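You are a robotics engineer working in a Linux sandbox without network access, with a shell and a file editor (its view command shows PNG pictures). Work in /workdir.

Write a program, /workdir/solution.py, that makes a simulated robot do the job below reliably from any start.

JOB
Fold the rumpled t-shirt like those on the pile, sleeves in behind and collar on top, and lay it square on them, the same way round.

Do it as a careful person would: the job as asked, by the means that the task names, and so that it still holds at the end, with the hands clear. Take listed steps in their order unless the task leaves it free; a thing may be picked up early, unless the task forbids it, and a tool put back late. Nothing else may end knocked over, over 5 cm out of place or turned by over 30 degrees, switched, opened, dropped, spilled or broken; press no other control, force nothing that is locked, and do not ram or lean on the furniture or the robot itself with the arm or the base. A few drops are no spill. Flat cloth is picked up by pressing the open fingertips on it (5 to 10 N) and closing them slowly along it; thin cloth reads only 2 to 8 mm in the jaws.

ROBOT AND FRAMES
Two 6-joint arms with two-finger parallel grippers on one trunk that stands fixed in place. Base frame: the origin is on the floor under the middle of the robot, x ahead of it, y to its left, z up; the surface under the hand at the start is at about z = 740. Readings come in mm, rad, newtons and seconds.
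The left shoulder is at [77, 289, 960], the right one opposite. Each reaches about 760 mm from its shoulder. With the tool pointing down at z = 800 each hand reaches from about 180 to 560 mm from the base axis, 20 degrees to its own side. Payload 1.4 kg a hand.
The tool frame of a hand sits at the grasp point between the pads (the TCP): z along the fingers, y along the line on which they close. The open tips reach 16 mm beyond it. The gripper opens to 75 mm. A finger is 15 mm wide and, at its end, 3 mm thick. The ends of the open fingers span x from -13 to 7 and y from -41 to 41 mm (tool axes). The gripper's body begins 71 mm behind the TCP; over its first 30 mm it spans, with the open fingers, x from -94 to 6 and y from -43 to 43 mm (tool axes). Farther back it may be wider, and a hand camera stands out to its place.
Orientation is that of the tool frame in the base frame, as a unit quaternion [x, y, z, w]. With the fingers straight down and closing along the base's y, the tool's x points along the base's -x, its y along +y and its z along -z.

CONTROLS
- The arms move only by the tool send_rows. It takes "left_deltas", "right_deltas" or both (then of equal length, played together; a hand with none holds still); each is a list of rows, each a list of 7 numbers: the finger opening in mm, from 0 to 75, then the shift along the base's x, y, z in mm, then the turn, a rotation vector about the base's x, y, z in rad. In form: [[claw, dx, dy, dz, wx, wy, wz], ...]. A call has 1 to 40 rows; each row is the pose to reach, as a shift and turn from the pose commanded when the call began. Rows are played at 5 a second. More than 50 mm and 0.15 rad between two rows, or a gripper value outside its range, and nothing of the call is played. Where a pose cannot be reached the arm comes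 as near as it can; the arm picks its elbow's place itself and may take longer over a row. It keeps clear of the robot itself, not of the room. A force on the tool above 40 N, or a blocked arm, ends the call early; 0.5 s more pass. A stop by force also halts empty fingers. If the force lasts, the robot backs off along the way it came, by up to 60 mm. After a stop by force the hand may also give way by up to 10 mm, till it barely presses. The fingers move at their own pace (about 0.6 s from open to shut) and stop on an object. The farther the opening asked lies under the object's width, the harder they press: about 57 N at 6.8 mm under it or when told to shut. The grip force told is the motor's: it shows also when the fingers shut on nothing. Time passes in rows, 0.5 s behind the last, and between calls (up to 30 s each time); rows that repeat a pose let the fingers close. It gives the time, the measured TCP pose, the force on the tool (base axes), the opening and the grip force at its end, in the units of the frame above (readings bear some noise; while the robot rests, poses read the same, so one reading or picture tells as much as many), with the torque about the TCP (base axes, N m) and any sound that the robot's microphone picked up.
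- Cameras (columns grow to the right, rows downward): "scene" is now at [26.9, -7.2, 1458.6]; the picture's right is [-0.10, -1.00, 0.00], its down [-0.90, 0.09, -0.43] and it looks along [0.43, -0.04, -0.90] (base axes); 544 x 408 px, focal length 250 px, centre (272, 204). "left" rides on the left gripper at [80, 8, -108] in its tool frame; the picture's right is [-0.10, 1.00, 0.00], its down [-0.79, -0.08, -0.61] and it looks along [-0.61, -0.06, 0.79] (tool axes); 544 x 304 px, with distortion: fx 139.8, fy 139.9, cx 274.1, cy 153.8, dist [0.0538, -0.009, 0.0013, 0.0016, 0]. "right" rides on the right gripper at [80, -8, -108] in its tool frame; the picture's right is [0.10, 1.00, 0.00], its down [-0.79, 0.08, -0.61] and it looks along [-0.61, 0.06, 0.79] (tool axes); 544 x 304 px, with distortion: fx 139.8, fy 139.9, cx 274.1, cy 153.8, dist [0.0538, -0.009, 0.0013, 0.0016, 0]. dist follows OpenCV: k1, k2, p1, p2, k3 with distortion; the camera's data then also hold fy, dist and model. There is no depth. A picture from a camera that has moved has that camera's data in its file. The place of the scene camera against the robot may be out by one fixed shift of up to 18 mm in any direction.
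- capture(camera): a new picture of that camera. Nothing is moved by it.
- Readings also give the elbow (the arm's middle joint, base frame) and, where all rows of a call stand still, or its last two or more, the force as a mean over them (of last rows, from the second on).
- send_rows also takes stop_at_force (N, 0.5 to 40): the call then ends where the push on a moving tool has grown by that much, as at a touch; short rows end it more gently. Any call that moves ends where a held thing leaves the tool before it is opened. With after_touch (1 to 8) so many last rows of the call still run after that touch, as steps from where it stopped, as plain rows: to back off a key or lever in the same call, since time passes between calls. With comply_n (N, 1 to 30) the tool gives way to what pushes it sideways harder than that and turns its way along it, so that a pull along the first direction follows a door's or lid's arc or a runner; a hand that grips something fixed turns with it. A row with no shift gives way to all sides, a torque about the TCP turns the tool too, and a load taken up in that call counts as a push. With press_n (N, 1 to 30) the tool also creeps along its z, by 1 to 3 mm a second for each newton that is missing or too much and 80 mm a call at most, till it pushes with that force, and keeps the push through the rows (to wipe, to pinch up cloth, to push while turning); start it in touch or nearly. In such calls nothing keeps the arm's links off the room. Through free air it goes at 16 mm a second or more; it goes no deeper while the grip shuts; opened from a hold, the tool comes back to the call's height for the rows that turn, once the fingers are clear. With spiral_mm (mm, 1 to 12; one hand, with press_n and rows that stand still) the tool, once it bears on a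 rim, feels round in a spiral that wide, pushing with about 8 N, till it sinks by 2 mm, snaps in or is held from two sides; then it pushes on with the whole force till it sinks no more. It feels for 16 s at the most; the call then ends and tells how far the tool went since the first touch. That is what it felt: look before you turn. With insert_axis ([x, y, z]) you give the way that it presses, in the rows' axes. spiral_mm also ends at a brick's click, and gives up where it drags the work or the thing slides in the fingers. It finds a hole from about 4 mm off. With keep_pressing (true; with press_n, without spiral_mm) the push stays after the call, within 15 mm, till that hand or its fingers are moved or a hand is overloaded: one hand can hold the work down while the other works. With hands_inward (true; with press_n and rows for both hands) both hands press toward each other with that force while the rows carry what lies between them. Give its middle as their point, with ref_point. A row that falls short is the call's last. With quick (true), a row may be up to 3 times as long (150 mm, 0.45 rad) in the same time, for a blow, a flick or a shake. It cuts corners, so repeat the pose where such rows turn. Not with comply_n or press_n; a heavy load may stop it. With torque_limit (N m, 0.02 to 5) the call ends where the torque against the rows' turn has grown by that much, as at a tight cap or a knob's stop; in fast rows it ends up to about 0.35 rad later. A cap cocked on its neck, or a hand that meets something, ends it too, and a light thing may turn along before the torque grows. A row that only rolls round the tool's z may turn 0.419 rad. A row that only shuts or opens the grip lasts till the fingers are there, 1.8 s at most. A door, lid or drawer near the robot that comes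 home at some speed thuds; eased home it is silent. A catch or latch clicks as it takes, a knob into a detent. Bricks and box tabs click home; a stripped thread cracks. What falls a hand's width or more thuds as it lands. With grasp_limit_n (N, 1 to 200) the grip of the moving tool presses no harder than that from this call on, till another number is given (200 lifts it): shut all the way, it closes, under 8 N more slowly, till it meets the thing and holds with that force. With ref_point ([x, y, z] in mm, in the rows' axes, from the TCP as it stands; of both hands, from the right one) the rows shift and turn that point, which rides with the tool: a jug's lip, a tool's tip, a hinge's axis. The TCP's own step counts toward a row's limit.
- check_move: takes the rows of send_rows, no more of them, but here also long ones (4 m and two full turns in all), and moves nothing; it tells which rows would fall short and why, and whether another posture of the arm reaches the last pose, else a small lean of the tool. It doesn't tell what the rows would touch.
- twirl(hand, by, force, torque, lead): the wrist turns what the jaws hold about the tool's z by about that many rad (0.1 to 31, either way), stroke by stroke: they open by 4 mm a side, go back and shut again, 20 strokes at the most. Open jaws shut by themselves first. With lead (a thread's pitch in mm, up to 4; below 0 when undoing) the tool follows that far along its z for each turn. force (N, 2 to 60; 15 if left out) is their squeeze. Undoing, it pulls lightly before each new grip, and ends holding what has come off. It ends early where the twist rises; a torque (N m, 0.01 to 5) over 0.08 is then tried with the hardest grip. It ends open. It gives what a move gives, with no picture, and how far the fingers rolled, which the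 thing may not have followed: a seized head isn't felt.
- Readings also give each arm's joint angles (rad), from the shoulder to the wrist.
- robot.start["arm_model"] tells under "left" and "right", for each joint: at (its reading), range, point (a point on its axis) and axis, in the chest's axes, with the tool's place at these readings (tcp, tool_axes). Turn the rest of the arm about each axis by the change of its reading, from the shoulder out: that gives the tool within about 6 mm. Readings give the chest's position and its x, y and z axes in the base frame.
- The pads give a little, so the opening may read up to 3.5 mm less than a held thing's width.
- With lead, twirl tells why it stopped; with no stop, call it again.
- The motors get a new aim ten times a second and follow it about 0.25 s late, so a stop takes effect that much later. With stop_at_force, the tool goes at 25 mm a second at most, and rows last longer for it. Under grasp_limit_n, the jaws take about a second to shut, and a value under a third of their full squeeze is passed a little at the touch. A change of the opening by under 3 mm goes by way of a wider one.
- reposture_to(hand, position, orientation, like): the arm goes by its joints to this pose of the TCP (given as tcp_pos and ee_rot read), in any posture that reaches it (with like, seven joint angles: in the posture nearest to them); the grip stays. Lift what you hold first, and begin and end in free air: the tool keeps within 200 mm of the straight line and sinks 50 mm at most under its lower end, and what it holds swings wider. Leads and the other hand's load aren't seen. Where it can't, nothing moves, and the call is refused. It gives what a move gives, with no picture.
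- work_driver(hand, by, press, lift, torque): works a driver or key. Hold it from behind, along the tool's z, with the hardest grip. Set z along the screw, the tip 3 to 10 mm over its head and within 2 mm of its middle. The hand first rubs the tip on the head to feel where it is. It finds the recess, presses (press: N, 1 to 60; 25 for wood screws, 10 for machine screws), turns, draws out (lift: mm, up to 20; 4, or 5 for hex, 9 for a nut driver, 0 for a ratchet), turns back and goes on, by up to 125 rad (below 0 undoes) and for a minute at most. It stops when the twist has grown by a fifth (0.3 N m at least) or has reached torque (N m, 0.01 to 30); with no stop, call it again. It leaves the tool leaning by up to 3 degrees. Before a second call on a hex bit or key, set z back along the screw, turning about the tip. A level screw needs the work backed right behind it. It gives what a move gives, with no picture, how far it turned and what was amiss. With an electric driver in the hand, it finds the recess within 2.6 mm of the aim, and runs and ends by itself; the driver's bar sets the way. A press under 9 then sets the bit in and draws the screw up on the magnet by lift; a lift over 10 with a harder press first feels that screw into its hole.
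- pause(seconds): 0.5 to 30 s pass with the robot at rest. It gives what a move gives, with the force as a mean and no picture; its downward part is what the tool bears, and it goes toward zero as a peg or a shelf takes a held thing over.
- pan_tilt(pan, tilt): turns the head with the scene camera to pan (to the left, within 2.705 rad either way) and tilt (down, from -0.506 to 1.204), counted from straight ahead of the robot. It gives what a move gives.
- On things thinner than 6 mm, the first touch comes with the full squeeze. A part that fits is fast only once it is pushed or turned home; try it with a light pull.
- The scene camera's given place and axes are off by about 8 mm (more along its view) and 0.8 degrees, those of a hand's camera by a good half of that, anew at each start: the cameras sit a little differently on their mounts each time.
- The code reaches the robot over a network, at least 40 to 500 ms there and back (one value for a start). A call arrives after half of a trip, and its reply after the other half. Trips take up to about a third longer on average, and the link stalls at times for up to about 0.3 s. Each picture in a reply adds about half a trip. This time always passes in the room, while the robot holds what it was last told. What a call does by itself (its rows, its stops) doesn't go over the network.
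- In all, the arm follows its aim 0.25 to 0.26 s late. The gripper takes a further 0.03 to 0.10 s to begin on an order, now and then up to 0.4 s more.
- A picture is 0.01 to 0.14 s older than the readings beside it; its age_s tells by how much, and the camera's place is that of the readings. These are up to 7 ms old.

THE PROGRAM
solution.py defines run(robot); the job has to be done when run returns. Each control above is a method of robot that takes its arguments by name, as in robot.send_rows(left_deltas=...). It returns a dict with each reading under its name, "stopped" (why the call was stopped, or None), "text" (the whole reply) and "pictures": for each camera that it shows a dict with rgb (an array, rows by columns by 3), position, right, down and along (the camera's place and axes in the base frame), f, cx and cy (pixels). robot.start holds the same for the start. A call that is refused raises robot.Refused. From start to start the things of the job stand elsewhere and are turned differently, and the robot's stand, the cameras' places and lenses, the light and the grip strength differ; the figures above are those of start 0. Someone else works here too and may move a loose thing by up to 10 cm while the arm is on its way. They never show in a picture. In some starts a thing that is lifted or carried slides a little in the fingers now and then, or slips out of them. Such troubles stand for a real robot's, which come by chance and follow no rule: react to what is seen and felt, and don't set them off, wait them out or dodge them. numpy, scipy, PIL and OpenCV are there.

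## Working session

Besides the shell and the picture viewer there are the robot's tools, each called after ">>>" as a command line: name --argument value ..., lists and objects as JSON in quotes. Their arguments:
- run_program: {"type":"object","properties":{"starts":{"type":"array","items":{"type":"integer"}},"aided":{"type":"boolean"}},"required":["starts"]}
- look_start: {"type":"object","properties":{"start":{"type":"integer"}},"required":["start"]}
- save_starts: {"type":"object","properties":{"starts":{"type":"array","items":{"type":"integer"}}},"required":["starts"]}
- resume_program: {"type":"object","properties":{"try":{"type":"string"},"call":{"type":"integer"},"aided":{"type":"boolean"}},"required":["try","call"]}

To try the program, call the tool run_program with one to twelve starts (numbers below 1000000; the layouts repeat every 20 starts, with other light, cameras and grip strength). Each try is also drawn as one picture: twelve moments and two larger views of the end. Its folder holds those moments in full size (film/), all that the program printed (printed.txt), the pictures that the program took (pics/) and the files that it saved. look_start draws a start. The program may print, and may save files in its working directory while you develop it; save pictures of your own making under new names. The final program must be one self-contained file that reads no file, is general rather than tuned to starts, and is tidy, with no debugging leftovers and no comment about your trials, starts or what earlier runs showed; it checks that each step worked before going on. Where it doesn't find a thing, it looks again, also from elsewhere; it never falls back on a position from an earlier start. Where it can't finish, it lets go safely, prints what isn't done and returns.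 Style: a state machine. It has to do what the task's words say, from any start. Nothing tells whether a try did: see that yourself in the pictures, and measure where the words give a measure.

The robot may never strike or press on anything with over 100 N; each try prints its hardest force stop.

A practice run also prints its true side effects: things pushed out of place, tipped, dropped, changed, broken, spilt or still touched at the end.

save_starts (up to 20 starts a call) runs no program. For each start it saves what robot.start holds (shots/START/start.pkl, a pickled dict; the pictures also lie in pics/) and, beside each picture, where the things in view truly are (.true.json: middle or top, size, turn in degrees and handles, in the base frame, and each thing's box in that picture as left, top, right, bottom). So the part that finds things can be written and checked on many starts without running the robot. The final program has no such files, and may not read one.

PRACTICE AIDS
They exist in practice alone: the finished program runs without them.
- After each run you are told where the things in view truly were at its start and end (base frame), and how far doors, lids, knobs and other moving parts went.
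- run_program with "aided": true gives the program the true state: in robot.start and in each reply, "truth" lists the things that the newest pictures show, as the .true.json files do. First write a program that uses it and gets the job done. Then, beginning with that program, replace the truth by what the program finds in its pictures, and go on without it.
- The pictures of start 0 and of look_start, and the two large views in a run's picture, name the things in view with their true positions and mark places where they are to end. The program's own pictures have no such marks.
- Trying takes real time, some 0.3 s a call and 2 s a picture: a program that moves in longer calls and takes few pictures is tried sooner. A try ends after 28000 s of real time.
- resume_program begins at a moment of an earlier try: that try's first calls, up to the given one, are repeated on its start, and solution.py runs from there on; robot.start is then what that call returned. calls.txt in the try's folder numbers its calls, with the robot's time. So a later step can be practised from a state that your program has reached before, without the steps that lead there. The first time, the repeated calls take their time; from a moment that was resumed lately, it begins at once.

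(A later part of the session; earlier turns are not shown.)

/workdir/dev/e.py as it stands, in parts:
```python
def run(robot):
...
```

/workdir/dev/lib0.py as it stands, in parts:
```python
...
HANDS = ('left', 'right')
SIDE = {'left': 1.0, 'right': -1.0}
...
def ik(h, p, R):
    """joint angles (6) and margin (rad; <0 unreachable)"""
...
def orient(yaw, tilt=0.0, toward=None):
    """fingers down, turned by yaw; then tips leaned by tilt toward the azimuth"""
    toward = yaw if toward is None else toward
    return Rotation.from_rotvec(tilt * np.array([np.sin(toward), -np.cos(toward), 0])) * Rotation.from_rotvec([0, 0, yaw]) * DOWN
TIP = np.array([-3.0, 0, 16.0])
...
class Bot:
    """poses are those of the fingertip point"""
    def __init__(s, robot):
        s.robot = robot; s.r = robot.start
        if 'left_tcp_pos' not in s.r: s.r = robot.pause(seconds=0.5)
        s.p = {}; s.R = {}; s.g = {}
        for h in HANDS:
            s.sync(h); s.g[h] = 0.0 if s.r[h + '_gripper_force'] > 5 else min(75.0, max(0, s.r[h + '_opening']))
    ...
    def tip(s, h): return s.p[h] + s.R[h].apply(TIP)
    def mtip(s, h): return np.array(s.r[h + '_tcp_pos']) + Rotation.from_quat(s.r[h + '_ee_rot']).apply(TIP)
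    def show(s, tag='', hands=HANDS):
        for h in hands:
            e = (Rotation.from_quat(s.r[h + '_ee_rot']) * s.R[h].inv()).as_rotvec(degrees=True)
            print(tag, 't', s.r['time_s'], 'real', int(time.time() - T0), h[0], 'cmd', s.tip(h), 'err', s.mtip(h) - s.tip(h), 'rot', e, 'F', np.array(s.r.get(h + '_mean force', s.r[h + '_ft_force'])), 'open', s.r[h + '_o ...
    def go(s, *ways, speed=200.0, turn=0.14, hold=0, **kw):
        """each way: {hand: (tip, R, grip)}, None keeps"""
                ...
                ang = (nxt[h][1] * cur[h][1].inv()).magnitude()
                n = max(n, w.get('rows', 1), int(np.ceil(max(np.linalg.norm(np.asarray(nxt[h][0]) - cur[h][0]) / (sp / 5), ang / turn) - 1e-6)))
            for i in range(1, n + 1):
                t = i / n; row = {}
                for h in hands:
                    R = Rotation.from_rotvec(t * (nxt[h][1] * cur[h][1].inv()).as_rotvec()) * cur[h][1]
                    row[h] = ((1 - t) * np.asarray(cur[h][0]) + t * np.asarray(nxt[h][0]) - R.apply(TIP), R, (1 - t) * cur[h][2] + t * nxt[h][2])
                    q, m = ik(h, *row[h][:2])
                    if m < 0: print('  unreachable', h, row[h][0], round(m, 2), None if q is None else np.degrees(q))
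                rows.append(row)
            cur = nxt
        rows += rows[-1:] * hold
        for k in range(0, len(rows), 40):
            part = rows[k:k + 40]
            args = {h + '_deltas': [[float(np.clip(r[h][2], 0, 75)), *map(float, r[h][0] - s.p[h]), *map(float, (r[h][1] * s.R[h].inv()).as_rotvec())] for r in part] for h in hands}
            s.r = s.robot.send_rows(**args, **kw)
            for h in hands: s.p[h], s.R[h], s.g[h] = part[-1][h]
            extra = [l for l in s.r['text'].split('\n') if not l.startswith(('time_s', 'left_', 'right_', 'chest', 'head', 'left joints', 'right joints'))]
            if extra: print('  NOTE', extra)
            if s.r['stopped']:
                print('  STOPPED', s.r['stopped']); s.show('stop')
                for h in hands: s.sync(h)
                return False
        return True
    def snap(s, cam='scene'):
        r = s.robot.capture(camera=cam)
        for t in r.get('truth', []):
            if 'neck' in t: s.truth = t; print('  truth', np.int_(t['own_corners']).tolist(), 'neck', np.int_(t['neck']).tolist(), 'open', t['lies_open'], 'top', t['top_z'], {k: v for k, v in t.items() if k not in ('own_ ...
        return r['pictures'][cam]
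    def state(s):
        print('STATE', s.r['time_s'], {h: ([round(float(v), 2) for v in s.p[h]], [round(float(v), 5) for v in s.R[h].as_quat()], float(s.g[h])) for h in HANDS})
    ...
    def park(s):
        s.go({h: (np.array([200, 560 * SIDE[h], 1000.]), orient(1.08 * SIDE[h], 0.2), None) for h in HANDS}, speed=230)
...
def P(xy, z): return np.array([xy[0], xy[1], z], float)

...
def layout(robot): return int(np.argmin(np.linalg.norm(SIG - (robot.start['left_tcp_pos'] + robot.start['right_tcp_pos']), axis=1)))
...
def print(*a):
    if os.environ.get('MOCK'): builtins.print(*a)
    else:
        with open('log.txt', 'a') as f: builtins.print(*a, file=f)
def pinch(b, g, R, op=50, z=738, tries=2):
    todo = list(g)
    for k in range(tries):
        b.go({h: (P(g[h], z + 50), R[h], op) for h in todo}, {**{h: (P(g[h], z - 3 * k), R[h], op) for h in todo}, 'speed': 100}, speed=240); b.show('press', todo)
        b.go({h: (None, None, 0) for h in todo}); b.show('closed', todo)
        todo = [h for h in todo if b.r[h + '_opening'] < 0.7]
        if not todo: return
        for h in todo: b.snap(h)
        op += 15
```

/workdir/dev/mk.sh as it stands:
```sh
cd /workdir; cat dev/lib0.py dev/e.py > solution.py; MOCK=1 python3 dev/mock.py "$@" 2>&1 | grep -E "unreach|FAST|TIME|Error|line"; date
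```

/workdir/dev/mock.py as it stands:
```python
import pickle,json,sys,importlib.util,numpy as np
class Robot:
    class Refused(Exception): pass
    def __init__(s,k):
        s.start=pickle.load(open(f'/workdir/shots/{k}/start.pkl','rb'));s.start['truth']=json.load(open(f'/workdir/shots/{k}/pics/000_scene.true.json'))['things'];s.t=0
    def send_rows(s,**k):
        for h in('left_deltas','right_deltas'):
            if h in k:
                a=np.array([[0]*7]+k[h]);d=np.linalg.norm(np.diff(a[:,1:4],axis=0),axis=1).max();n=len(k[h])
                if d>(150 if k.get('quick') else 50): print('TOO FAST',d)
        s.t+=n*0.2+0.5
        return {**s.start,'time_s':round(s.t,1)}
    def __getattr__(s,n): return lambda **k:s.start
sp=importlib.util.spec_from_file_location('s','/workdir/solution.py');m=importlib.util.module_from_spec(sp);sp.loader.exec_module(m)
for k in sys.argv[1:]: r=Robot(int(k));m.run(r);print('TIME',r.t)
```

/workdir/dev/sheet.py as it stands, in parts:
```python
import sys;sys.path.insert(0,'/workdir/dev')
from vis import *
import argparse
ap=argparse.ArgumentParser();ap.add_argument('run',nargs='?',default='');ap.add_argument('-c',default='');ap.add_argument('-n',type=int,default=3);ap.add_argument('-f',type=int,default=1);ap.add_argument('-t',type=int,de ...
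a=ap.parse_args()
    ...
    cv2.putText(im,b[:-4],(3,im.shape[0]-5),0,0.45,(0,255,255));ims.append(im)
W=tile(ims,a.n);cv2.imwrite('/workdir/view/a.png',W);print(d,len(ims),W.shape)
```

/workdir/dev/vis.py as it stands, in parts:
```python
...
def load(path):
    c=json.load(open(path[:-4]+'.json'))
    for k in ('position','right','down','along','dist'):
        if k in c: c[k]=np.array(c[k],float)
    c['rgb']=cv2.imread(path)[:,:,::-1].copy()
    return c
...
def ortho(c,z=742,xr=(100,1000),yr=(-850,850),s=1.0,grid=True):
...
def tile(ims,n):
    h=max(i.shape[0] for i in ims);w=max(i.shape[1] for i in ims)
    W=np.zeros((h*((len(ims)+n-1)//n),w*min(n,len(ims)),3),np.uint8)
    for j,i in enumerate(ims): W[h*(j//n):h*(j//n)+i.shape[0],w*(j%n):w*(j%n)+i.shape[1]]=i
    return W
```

```bash
cd /workdir; for d in runs/006*; do echo $d; grep -E "closed|NOTE|STOP|laid.* l " $d/log.txt | cut -c1-170; done; cat > dev/last.py <<'E'
import sys;sys.path.insert(0,'/workdir/dev')
from vis import *
import argparse
ap=argparse.ArgumentParser();ap.add_argument('run');ap.add_argument('-i',default='-1');ap.add_argument('-n',type=int,default=3);ap.add_argument('-s',type=float,default=0.45);ap.add_argument('-r',default='100,950,-450,650');ap.add_argument('-z',type=float,default=742);ap.add_argument('-c',default='scene');ap.add_argument('--raw',action='store_true');ap.add_argument('-k',default='')
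a=ap.parse_args();r=list(map(int,a.r.split(',')));ims=[]
for d in sorted(sum([glob.glob(f'/workdir/runs/{x}_*') for x in a.run.split(',')],[]),key=lambda p:(os.path.basename(p)[:3],int(p.split('start')[-1].split('_')[0]))):
    if a.k and d.split('start')[-1] not in a.k.split(','): continue
    ps=sorted(glob.glob(d+f'/pics/*_{a.c}.png'))
    for i in a.i.split(','):
        try: p=ps[int(i)]
        except IndexError: ims.append(np.zeros((9,9,3),np.uint8));continue
        im=cv2.resize(cv2.imread(p),None,fx=a.s,fy=a.s,interpolation=cv2.INTER_AREA) if a.raw else ortho(load(p),z=a.z,xr=r[:2],yr=r[2:],s=a.s)
        cv2.putText(im,os.path.basename(d)+' '+os.path.basename(p)[:3],(30,im.shape[0]-5),0,0.5,(0,255,255));ims.append(im)
cv2.imwrite('/workdir/view/a.png',tile(ims,a.n))
E
python3 dev/last.py 006
```

```text
runs/006_start0
closed t 9.7 real 101 l cmd [677.  78. 738.] err [ 8.7 -5.7  9.2] rot [-1.4 -2.3  0.2] F [-6.3  1.9  4.1] open 2.6 22.5
closed t 9.7 real 101 r cmd [ 620. -289.  738.] err [-0.9  4.2  7.7] rot [ 1.4 -0.1  0.4] F [-5.5  1.7 10.8] open 2.7 57.6
  NOTE ['stops so far: 1, the hardest at 40 N', 'stopped in row 4 (left hand): the force on the tool passed its limit at 40 N (the readings are from after the stop); the 
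  STOPPED stopped in row 4 (left hand): the force on the tool passed its limit at 40 N (the readings are from after the stop); the commanded pose is now the measured one
  NOTE ['stops so far: 1, the hardest at 40 N']
  NOTE ['stops so far: 1, the hardest at 40 N']
laid t 22.3 real 388 l cmd [640. 220. 770.] err [ 2.6 -0.3  0.1] rot [ 0.2 -0.5 -0.8] F [ 2.3 -0.3 -2.7] open 2.3 20.9
  NOTE ['stops so far: 1, the hardest at 40 N']
  NOTE ['stops so far: 1, the hardest at 40 N']
  NOTE ['stops so far: 1, the hardest at 40 N']
runs/006_start13
closed t 9.6 real 108 l cmd [589.8  94.3 738. ] err [ 2.8 -3.8  5.2] rot [-0.9 -0.4  0.1] F [-2.2  0.2  6.5] open 2.4 17.9
closed t 9.6 real 108 r cmd [ 519.2 -271.2  738. ] err [-2.6  1.7  4.1] rot [ 0.4  0.6 -0.5] F [-0.4  0.   5. ] open 3.4 16.3
  NOTE ['stops so far: 1, the hardest at 40 N', 'stopped in row 3 (left hand): the force on the tool passed its limit at 40 N (the readings are from after the stop); the 
  STOPPED stopped in row 3 (left hand): the force on the tool passed its limit at 40 N (the readings are from after the stop); the commanded pose is now the measured one
  NOTE ['stops so far: 1, the hardest at 40 N']
laid t 16.0 real 285 l cmd [240. 220. 770.] err [-6.8  0.2 -0.1] rot [-0.4  1.9 -1.4] F [ 0.  -0.7  1.4] open 2.2 17.5
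  NOTE ['stops so far: 1, the hardest at 40 N']
  NOTE ['stops so far: 1, the hardest at 40 N']
  NOTE ['stops so far: 1, the hardest at 40 N']
runs/006_start2
closed t 10.5 real 117 l cmd [642.8 100.6 738. ] err [ 9.8 -9.6 17.1] rot [-2.1 -2.1 -0.4] F [-0.3 -1.2 14.8] open 1.3 51.6
closed t 10.5 real 117 r cmd [ 605.3 -269.8  738. ] err [0.1 3.4 5.1] rot [1.3 0.2 0. ] F [-6.2  0.4  6.2] open 3.2 14.9
  NOTE ['right hand out of reach, approached as far as the arm can: row 4 (row 4: the arm would meet the other arm; short by 49.0 mm and 0.087 rad)', 'stopped in row 4 (l
  STOPPED stopped in row 4 (left hand): the held thing left the tool; the commanded pose is now the measured one
laid t 20.4 real 378 l cmd [ 618.9  194.8 1445.9] err [0. 0. 0.] rot [0. 0. 0.] F [-1.4 -5.6 -0.8] open 0.0 40.4
  NOTE ['left hand out of reach, approached as far as the arm can: row 2 (row 2: the arm is stretched; short by 6.0 mm and 0.0 rad)']
runs/006_start3
closed t 10.2 real 109 l cmd [617.1 122.6 738. ] err [ 8.9 -6.5 11.7] rot [-1.7 -1.9 -0.2] F [-2.2 -0.4  9.9] open 2.3 52.4
closed t 10.2 real 109 r cmd [ 504.8 -232.   738. ] err [-1.9  0.5  3.6] rot [ 0.2  0.6 -0.4] F [2.8 0.7 5.5] open 3.6 16.9
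  NOTE ["left hand out of reach, approached as far as the arm can: row 1 (row 1: the arm can't take that pose from this posture; short by 92.0 mm and 0.175 rad)", "right 
laid t 19.7 real 293 l cmd [660. 220. 770.] err [-406.8    1.4  628.7] rot [  0.  -62.3   0.4] F [-0.9  0.2 -1.1] open 2.3 52.1
  NOTE ["left hand out of reach, approached as far as the arm can: row 1 (row 1: the arm can't take that pose from this posture; short by 40.0 mm and 0.052 rad)", "right 
  NOTE ["left hand out of reach, approached as far as the arm can: row 1 (row 1: the arm can't take that pose from this posture; short by 37.0 mm and 0.122 rad)", "right 
runs/006_start5
closed t 10.0 real 120 l cmd [625.  85. 738.] err [ 5.5 -2.5  8.2] rot [-1.4 -1.3 -0.1] F [-6.5  1.6  7.1] open 2.1 60.5
closed t 10.0 real 120 r cmd [ 568. -283.  738.] err [-1.5  2.1  4.4] rot [ 0.8  0.4 -0.3] F [5.2 0.8 5.3] open 3.6 20.6
  NOTE ['right hand out of reach, approached as far as the arm can: row 4 (row 4: the arm would meet the other arm; short by 33.0 mm and 0.07 rad)']
laid t 19.3 real 315 l cmd [680.  -75.4 770. ] err [-41.7 428.2 606. ] rot [-10.  -43.6  34.6] F [3.4 0.4 5.1] open 1.6 59.8
  NOTE ['left hand out of reach, approached as far as the arm can: row 2 (row 2: the arm is stretched; short by 8.0 mm and 0.0 rad)', 'right hand out of reach, approached
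  NOTE ['left hand out of reach, approached as far as the arm can: row 1 (row 1: the arm is stretched; short by 31.0 mm and 0.07 rad)']
  NOTE ["right hand out of reach, approached as far as the arm can: row 3 (row 3: the arm would meet the robot's body; short by 7.0 mm and 0.017 rad)"]
runs/006_start6
closed t 10.0 real 102 l cmd [597.1  86.  738. ] err [ 5.5 -5.5  8. ] rot [-1.  -1.3 -0.1] F [ 3.4 -1.9  8.4] open 2.0 11.9
closed t 10.0 real 102 r cmd [ 540.9 -282.   738. ] err [-1.6  1.1  3.3] rot [-0.3  0.5 -0.2] F [3.6 0.1 6.1] open 3.1 15.8
laid t 18.7 real 295 l cmd [240. 220. 770.] err [1.5 0.  0.4] rot [-0.4  0.3 -0.5] F [ 0.9 -0.6  2.2] open 2.0 11.1
runs/006_start9
closed t 9.6 real 105 l cmd [618. 130. 738.] err [ -3.5 -10.9  14.6] rot [-2.6  0.9 -1. ] F [-3.  -1.5 19. ] open 1.6 53.0
closed t 9.6 real 105 r cmd [ 561. -238.  738.] err [-1.3  4.   2.8] rot [ 1.   0.5 -0.1] F [1.6 0.9 5.2] open 3.5 14.6
  NOTE ['stopped in row 19 (left hand): the held thing left the tool; the commanded pose is now the measured one']
  STOPPED stopped in row 19 (left hand): the held thing left the tool; the commanded pose is now the measured one
  NOTE ['stopped in row 1 (left hand): the held thing left the tool; the commanded pose is now the measured one']
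  STOPPED stopped in row 1 (left hand): the held thing left the tool; the commanded pose is now the measured one
laid t 15.5 real 281 l cmd [ 402.7  216.6 1487. ] err [0. 0. 0.] rot [0. 0. 0.] F [0.8 0.3 0.1] open 0.0 40.4
  NOTE ['left hand out of reach, approached as far as the arm can: row 2 (row 2: the arm is stretched; short by 6.0 mm and 0.0 rad)', 'right hand out of reach, approached
```

View /workdir/view/a.png

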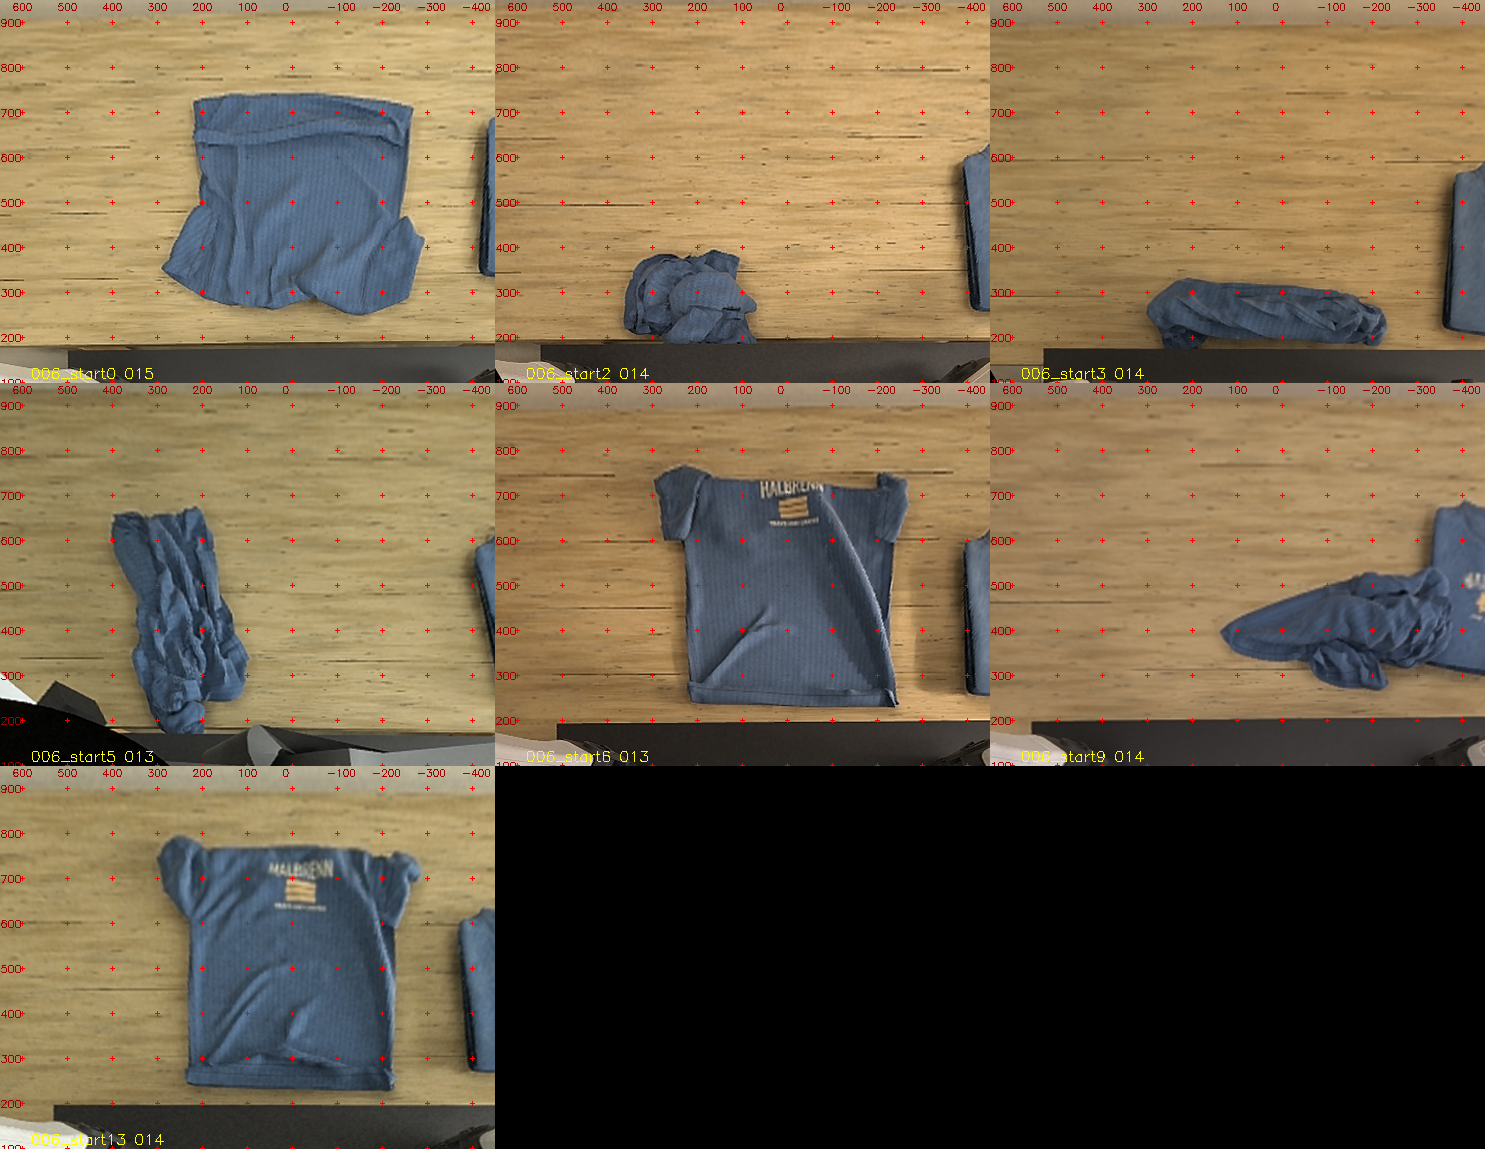

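```bash
cd /workdir; ls -ld --time-style=full-iso runs/006* | cut -c30-; grep -v STATE runs/006_start0/log.txt | cut -c1-220 | head -14; cat runs/006_start0/calls.txt; grep -h NOTE runs/006_start3/log.txt | head -1; grep -h -E "^(press|end.* l )" runs/006*/log.txt | cut -c1-150; python3 dev/last.py 006 -i 1 --raw -s 0.9 -k 0,3,6,13,5,2
```

```text
 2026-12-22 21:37:21.578082598 +0000 runs/006_start0
 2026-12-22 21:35:50.234086700 +0000 runs/006_start13
 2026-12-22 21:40:41.394073625 +0000 runs/006_start2
 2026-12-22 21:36:55.286083779 +0000 runs/006_start3
 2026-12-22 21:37:18.174082751 +0000 runs/006_start5
 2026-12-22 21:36:04.246086071 +0000 runs/006_start6
 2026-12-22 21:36:45.806084205 +0000 runs/006_start9
press t 4.2 real 9 l cmd [677.  78. 738.] err [ 4.  -2.8  8.5] rot [-0.7 -1.1  0.4] F [-8.6  3.2  7.3] open 50.1 0.1
press t 4.2 real 9 r cmd [ 620. -289.  738.] err [-5.  -1.4  7.8] rot [-0.   1.1 -0.2] F [-3.6 -0.1 11.3] open 49.9 0.1
closed t 9.7 real 101 l cmd [677.  78. 738.] err [ 8.7 -5.7  9.2] rot [-1.4 -2.3  0.2] F [-6.3  1.9  4.1] open 2.6 22.5
closed t 9.7 real 101 r cmd [ 620. -289.  738.] err [-0.9  4.2  7.7] rot [ 1.4 -0.1  0.4] F [-5.5  1.7 10.8] open 2.7 57.6
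  NOTE ['stops so far: 1, the hardest at 40 N', 'stopped in row 4 (left hand): the force on the tool passed its limit at 40 N (the readings are from after the stop); the commanded pose is now the measured one']
  STOPPED stopped in row 4 (left hand): the force on the tool passed its limit at 40 N (the readings are from after the stop); the commanded pose is now the measured one
stop t 10.9 real 151 l cmd [ 400.  220. 1490.] err [ 257.7 -125.7 -722.6] rot [  9.1  66.1 -15.9] F [-7.7  3.2 -0.8] open 2.5 21.8
stop t 10.9 real 151 r cmd [ 400. -220. 1490.] err [ 205.6  -55.6 -727.8] rot [-1.  87.5  0.6] F [-6.8 -0.7 -0.9] open 2.6 56.8
lift t 10.9 real 151 l cmd [657.7  94.3 767.4] err [0. 0. 0.] rot [0. 0. 0.] F [-7.7  3.2 -0.8] open 2.5 21.8
lift t 10.9 real 151 r cmd [ 605.6 -275.6  762.2] err [0. 0. 0.] rot [0. 0. 0.] F [-6.8 -0.7 -0.9] open 2.6 56.8
  truth [[660, 108, 755], [604, -292, 743], [287, -79, 741], [340, -78, 752]] neck [347, 168, 747] open 0.44 top 790.0 {}
  NOTE ['stops so far: 1, the hardest at 40 N']
  NOTE ['stops so far: 1, the hardest at 40 N']
laid t 22.3 real 388 l cmd [640. 220. 770.] err [ 2.6 -0.3  0.1] rot [ 0.2 -0.5 -0.8] F [ 2.3 -0.3 -2.7] open 2.3 20.9
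1 1.2 s pan_tilt
2 4.2 s send_rows
3 9.7 s send_rows
4 10.9 s send_rows
5 10.9 s capture
6 19.6 s send_rows
7 22.3 s send_rows
8 22.3 s capture
9 24.1 s send_rows
10 25.9 s send_rows
11 28.0 s send_rows
12 28.1 s capture
  NOTE ["left hand out of reach, approached as far as the arm can: row 1 (row 1: the arm can't take that pose from this posture; short by 92.0 mm and 0.175 rad)", "right hand out of reach, approached as far as the arm can: row 1 (row 1: the arm can't take that pose from this posture; short by 91.0 mm and 0.175 rad)"]
press t 4.2 real 9 l cmd [677.  78. 738.] err [ 4.  -2.8  8.5] rot [-0.7 -1.1  0.4] F [-8.6  3.2  7.3] open 50.1 0.1
press t 4.2 real 9 r cmd [ 620. -289.  738.] err [-5.  -1.4  7.8] rot [-0.   1.1 -0.2] F [-3.6 -0.1 11.3] open 49.9 0.1
end t 28.0 real 416 l cmd [ 200.  560. 1000.] err [ 2.1  3.8 -1.6] rot [ 0.7 -0.3 -0.3] F [-2.2 -2.6 -2.2] open 40.3 0.1
press t 4.0 real 6 l cmd [589.8  94.3 738. ] err [-3.9  1.5  4.9] rot [0.5 0.9 0.4] F [ 1.4 -0.8  8.3] open 49.9 0.1
press t 4.0 real 6 r cmd [ 519.2 -271.2  738. ] err [-3.6 -0.7  4.3] rot [-0.1  0.6 -0.6] F [1.1 0.5 6.2] open 49.9 0.0
end t 21.5 real 323 l cmd [ 200.  560. 1000.] err [-3.9  1.  -2.2] rot [-0.4 -0.2 -0.5] F [-1.  -2.7 -1.9] open 40.2 0.1
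press t 4.5 real 13 l cmd [642.8 100.6 738. ] err [-3.3  1.7 13.8] rot [0.2 1.  0.5] F [-5.3  2.2 20.7] open 50.2 0.0
press t 4.5 real 13 r cmd [ 605.3 -269.8  738. ] err [-4.2 -1.6  4.7] rot [-0.2  1.1 -0.5] F [ 0.9 -0.3  5.9] open 49.9 0.1
end t 30.0 real 556 l cmd [ 200.  560. 1000.] err [ -2.3  -5.3 -62.4] rot [ 3.  -2.4  0.4] F [-0.7 -1.3 -0.7] open 40.0 0.0
press t 4.4 real 7 l cmd [617.1 122.6 738. ] err [-0.  -0.3 10.4] rot [-0.3  0.3  0.6] F [-2.9  0.3 11.3] open 50.4 0.0
press t 4.4 real 7 r cmd [ 504.8 -232.   738. ] err [-3.  -1.1  4.1] rot [-0.2  0.7 -0.5] F [-1.1 -0.7  3.4] open 50.5 0.1
end t 24.0 real 389 l cmd [ 200.  560. 1000.] err [  49.7 -340.6  500.9] rot [ 46.2 -76.7 -49.6] F [-0.3 -1.2  0.9] open 40.3 0.1
press t 4.2 real 7 l cmd [625.  85. 738.] err [2.1 2.5 8.4] rot [-0.2 -0.3  0.4] F [-0.5  0.2  7.5] open 50.2 0.1
press t 4.2 real 7 r cmd [ 568. -283.  738.] err [-2.9 -0.   5.2] rot [ 0.1  0.7 -0.5] F [-0.8 -0.7  2.6] open 50.0 0.0
end t 24.0 real 414 l cmd [ 200.  560. 1000.] err [360.7 -96.  413.1] rot [ 64.1 -63.5 -25.9] F [-3.  -0.6 -3.2] open 39.7 0.0
press t 4.3 real 7 l cmd [597.1  86.  738. ] err [-2.3  0.7  8.3] rot [0.4 0.7 0.6] F [ 0.8 -0.7 11.6] open 50.0 0.0
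press t 4.3 real 7 r cmd [ 540.9 -282.   738. ] err [-5.   1.3  3.9] rot [ 0.1  1.  -0.5] F [-3.2  0.3  5.8] open 50.0 0.2
end t 24.5 real 337 l cmd [ 200.  560. 1000.] err [-0.3  3.3  0.8] rot [ 1.1 -0.1  0.2] F [-2.2 -3.  -2.1] open 40.1 0.1
press t 4.0 real 11 l cmd [618. 130. 738.] err [-10.8   0.9  14.6] rot [-0.3  2.6 -0.1] F [-6.   3.1 22.8] open 49.5 0.1
press t 4.0 real 11 r cmd [ 561. -238.  738.] err [-3.7 -1.6  3.3] rot [-0.6  0.9 -0.4] F [-0.7 -0.4  5.1] open 49.9 0.0
end t 22.5 real 379 l cmd [ 200.  560. 1000.] err [  0.6   2.8 -74. ] rot [ 0.5  0.2 -0.9] F [-1.3 -2.9 -0.6] open 40.2 0.2
```

View /workdir/view/a.png

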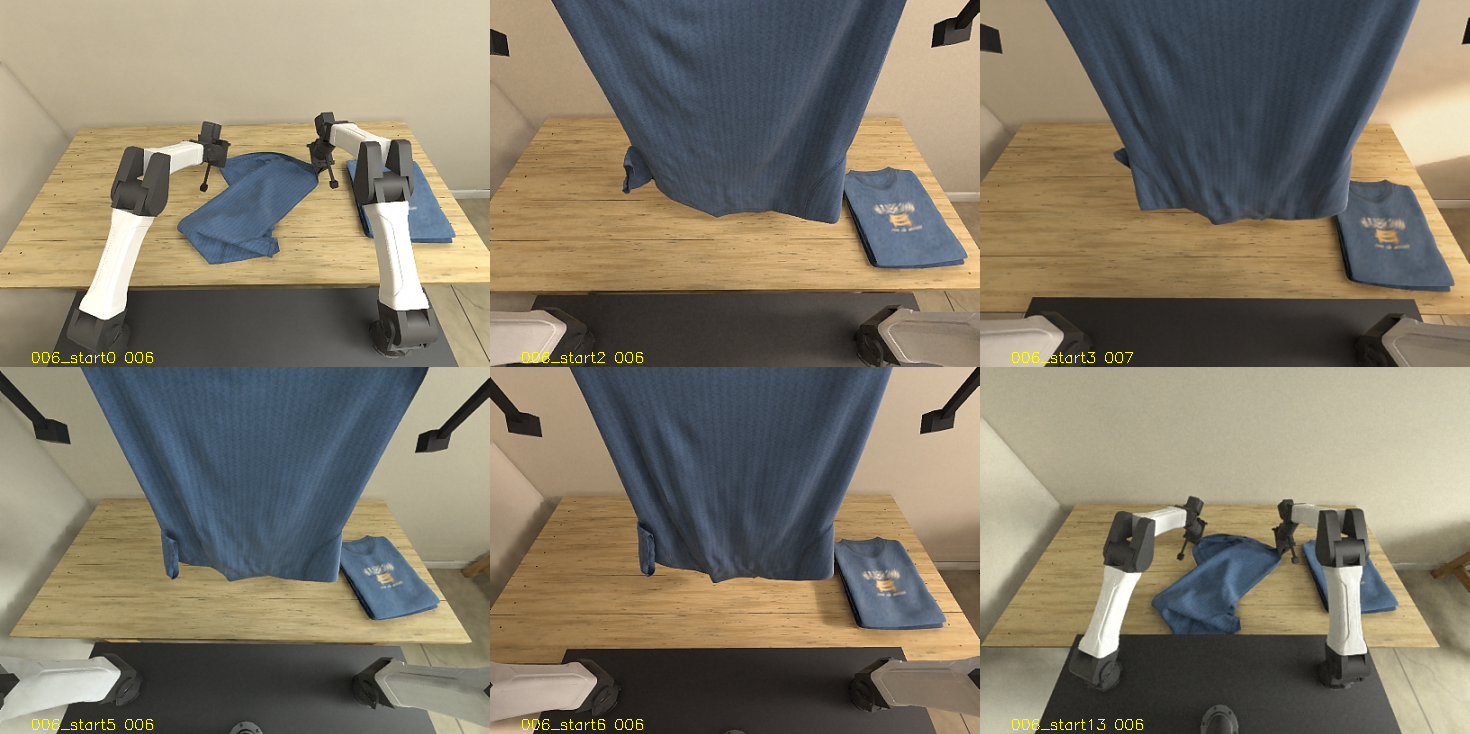

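```bash
cd /workdir && python3 - <<'E'
s=open('dev/lib0.py').read()
s=s.replace("'left joints', 'right joints'))]","'left joints', 'right joints', 'stops so far', 'stopped in'))]")
s=s.replace("""                    if m < 0: print(""","""                    if q is not None:
                        if h in s.q and np.abs(q - s.q[h]).max() > 0.33: print('  JUMP', h, row[h][0], np.degrees(q - s.q[h]))
                        s.q[h] = q
                    if m < 0: print(""").replace("s.p = {}; s.R","s.q = {}; s.p = {}; s.R")
s=s[:s.index('def pinch(b')]+'''
def level(h, xy, yaw, margin=0.45):
    """least tilt about the closing axis"""
    best = None
    for t in sorted(np.arange(-0.6, 0.8, 0.04), key=abs):
        R = orient(yaw, t); q, m = ik(h, P(xy, 742) - R.apply(TIP), R)
        if q is not None: m = min(q[2] - 0.36, 3 * m)
        if m > margin: return R
        if best is None or m > best[0]: best = (m, R)
    return best[1]
def pinch(b, g, R, op=45, mode='pos', z=742, depth=7):
    todo = list(g)
    b.go({h: (P(g[h], z + 60), R[h], op) for h in todo}, {**{h: (P(g[h], z - 3), R[h], op) for h in todo}, 'speed': 110}, speed=240); b.show('press', todo)
    zc = {h: b.mtip(h)[2] for h in todo}
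    if mode == 'pos':
        b.go({h: (P(g[h], zc[h] - depth), None, None) for h in todo}, {h: (None, None, 0) for h in todo})
    elif mode == 'ramp':
        b.go({h: (P(g[h], zc[h] - depth), None, None) for h in todo}, {'rows': 6, **{h: (P(g[h], zc[h] - depth + 4), None, 0) for h in todo}})
    else:
        b.go({h: (P(g[h], zc[h] - 3), None, None) for h in todo}, {h: (None, None, None) for h in todo}, {h: (None, None, 0) for h in todo}, press_n=6)
    b.show('closed', todo)
    b.go({h: (P(g[h], z + 40), None, None) for h in todo}, speed=80); b.show('up', todo)
    return all(b.r[h + '_opening'] > 0.7 for h in todo)
'''
open('dev/lib0.py','w').write(s)
E
cat > dev/e.py <<'E'
def run(robot):
    b = Bot(robot); k = [0, 1, 2, 4, 7, 8, 11, 12, 16, 17, 18, 14].index(layout(robot))
    op = [45, 45, 60, 75][k % 4]; mode = ['pos', 'ramp', 'press'][k // 4]; e = [22, 8, 15, 10][k % 4]; print('VAR', op, mode, e)
    t = robot.start['truth'][0]; c = np.array(t['own_corners'])[:, :2]
    d = c[1] - c[0]; a = np.arctan2(d[1], d[0]) - np.arctan2(-432, -69)
    rot = lambda v: Rotation.from_rotvec([0, 0, a]).apply([*v, 0])[:2]
    g = {'left': c[1] + rot(np.array([255 + e, 88]) - [616, -321]), 'right': c[1] + rot(25 * np.array([-.715, .7]) + e * np.array([.7, .715]))}
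    g['left'][0] = max(g['left'][0], 232)
    R = {'left': level('left', g['left'], -np.pi / 2), 'right': level('right', g['right'], a - 0.78)}
    robot.pan_tilt(pan=0, tilt=1.0)
    ok = pinch(b, g, R, op, mode)
    b.snap('left'); b.snap('right')
    if not ok: return
    W = lambda x, z, tilt, half=290, **k: {**k, **{h: (P([x, 50 + half * SIDE[h]], z), orient(-np.pi / 2, tilt, 0), None) for h in HANDS}}
    if not b.go({'left': (P([330, 220], 950), orient(-np.pi / 2, 0.4, 0), None), 'right': (P([520, -260], 950), orient(-1.3, 0.6, 0), None)}, W(420, 1200, 1.2, 280), W(330, 1410, 1.9), W(250, 1410, 2.2, speed=100), speed=230, hold=3): return
    b.show('lift'); b.snap(); b.state()
    if not b.go(W(330, 1350, 1.8), W(550, 1130, 1.1), W(780, 900, 1.3), W(770, 790, 1.15), speed=200): return
    b.show('laid'); b.state()
    b.go({h: (None, None, 30) for h in HANDS}, {h: (b.tip(h) + [-30, 0, 100], None, None) for h in HANDS})
    b.go({'left': (P([400, 480], 1000), orient(-0.5, 0.3, 0.5), None), 'right': (P([400, -450], 1000), orient(-1.2, 0.3, -0.5), None)}, speed=240)
    b.park(); b.show('end'); b.snap(); b.state()
E
sed -i 's/unreach|/unreach|JUMP|/' dev/mk.sh; sh dev/mk.sh 0 7 14 16
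```

```text
  unreachable right [ 607.1 -281.4  903.2] -0.05 None
  unreachable right [ 607.1 -281.4  940.8] -0.12 None
  unreachable right [ 607.1 -281.4  978.5] -0.2 None
  unreachable right [ 607.1 -281.4  978.5] -0.2 None
  unreachable right [ 607.1 -281.4  963.2] -0.17 None
  unreachable right [ 607.1 -281.4  948. ] -0.13 None
  unreachable right [ 607.1 -281.4  932.7] -0.1 None
  unreachable right [ 607.1 -281.4  917.5] -0.07 None
  unreachable right [ 607.1 -281.4  902.3] -0.05 None
  unreachable right [ 607.1 -281.4  887. ] -0.02 None
TIME 25.6
  unreachable right [ 615.6 -235.   895. ] -0.03 None
  unreachable right [ 615.6 -235.   923.7] -0.08 None
  unreachable right [ 615.6 -235.   952.4] -0.14 None
  unreachable right [ 615.6 -235.   953.1] -0.14 None
  unreachable right [ 615.6 -235.   953.7] -0.14 None
  unreachable right [ 615.6 -235.   954.4] -0.14 None
  unreachable right [ 615.6 -235.   955.1] -0.15 None
  unreachable right [ 615.6 -235.   955.7] -0.15 None
  unreachable right [ 615.6 -235.   956.4] -0.15 None
  unreachable right [ 615.6 -235.   944.8] -0.12 None
  unreachable right [ 615.6 -235.   933.3] -0.1 None
  unreachable right [ 615.6 -235.   921.7] -0.08 None
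  unreachable right [ 615.6 -235.   910.1] -0.06 None
  unreachable right [ 615.6 -235.   898.5] -0.04 None
  unreachable right [ 615.6 -235.   887. ] -0.02 None
  unreachable right [ 615.6 -235.   875.4] -0.0 None
TIME 27.200000000000003
  unreachable right [ 533.4 -292.2  892. ] -0.01 [-2.9 63.5 27.9 88.7 90.  46.8]
  unreachable right [ 533.4 -292.2  926.3] -0.05 None
  unreachable right [ 533.4 -292.2  960.5] -0.12 None
  unreachable right [ 533.4 -292.2  960.5] -0.12 None
  unreachable right [ 533.4 -292.2  960.5] -0.12 None
  unreachable right [ 533.4 -292.2  945.7] -0.09 None
  unreachable right [ 533.4 -292.2  931. ] -0.06 None
  unreachable right [ 533.4 -292.2  916.2] -0.03 None
  unreachable right [ 533.4 -292.2  901.4] -0.0 None
TIME 25.6
  unreachable right [ 618.7 -238.4  903.7] -0.05 None
  unreachable right [ 618.7 -238.4  941.6] -0.13 None
  unreachable right [ 618.7 -238.4  979.6] -0.21 None
  unreachable right [ 618.7 -238.4  979.6] -0.21 None
  unreachable right [ 618.7 -238.4  979.6] -0.21 None
  unreachable right [ 618.7 -238.4  964.2] -0.17 None
  unreachable right [ 618.7 -238.4  948.8] -0.14 None
  unreachable right [ 618.7 -238.4  933.4] -0.11 None
  unreachable right [ 618.7 -238.4  918. ] -0.08 None
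  unreachable right [ 618.7 -238.4  902.6] -0.05 None
  unreachable right [ 618.7 -238.4  887.2] -0.03 None
  unreachable right [ 618.7 -238.4  871.8] -0.0 None
TIME 25.800000000000004
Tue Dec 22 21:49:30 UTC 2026
```

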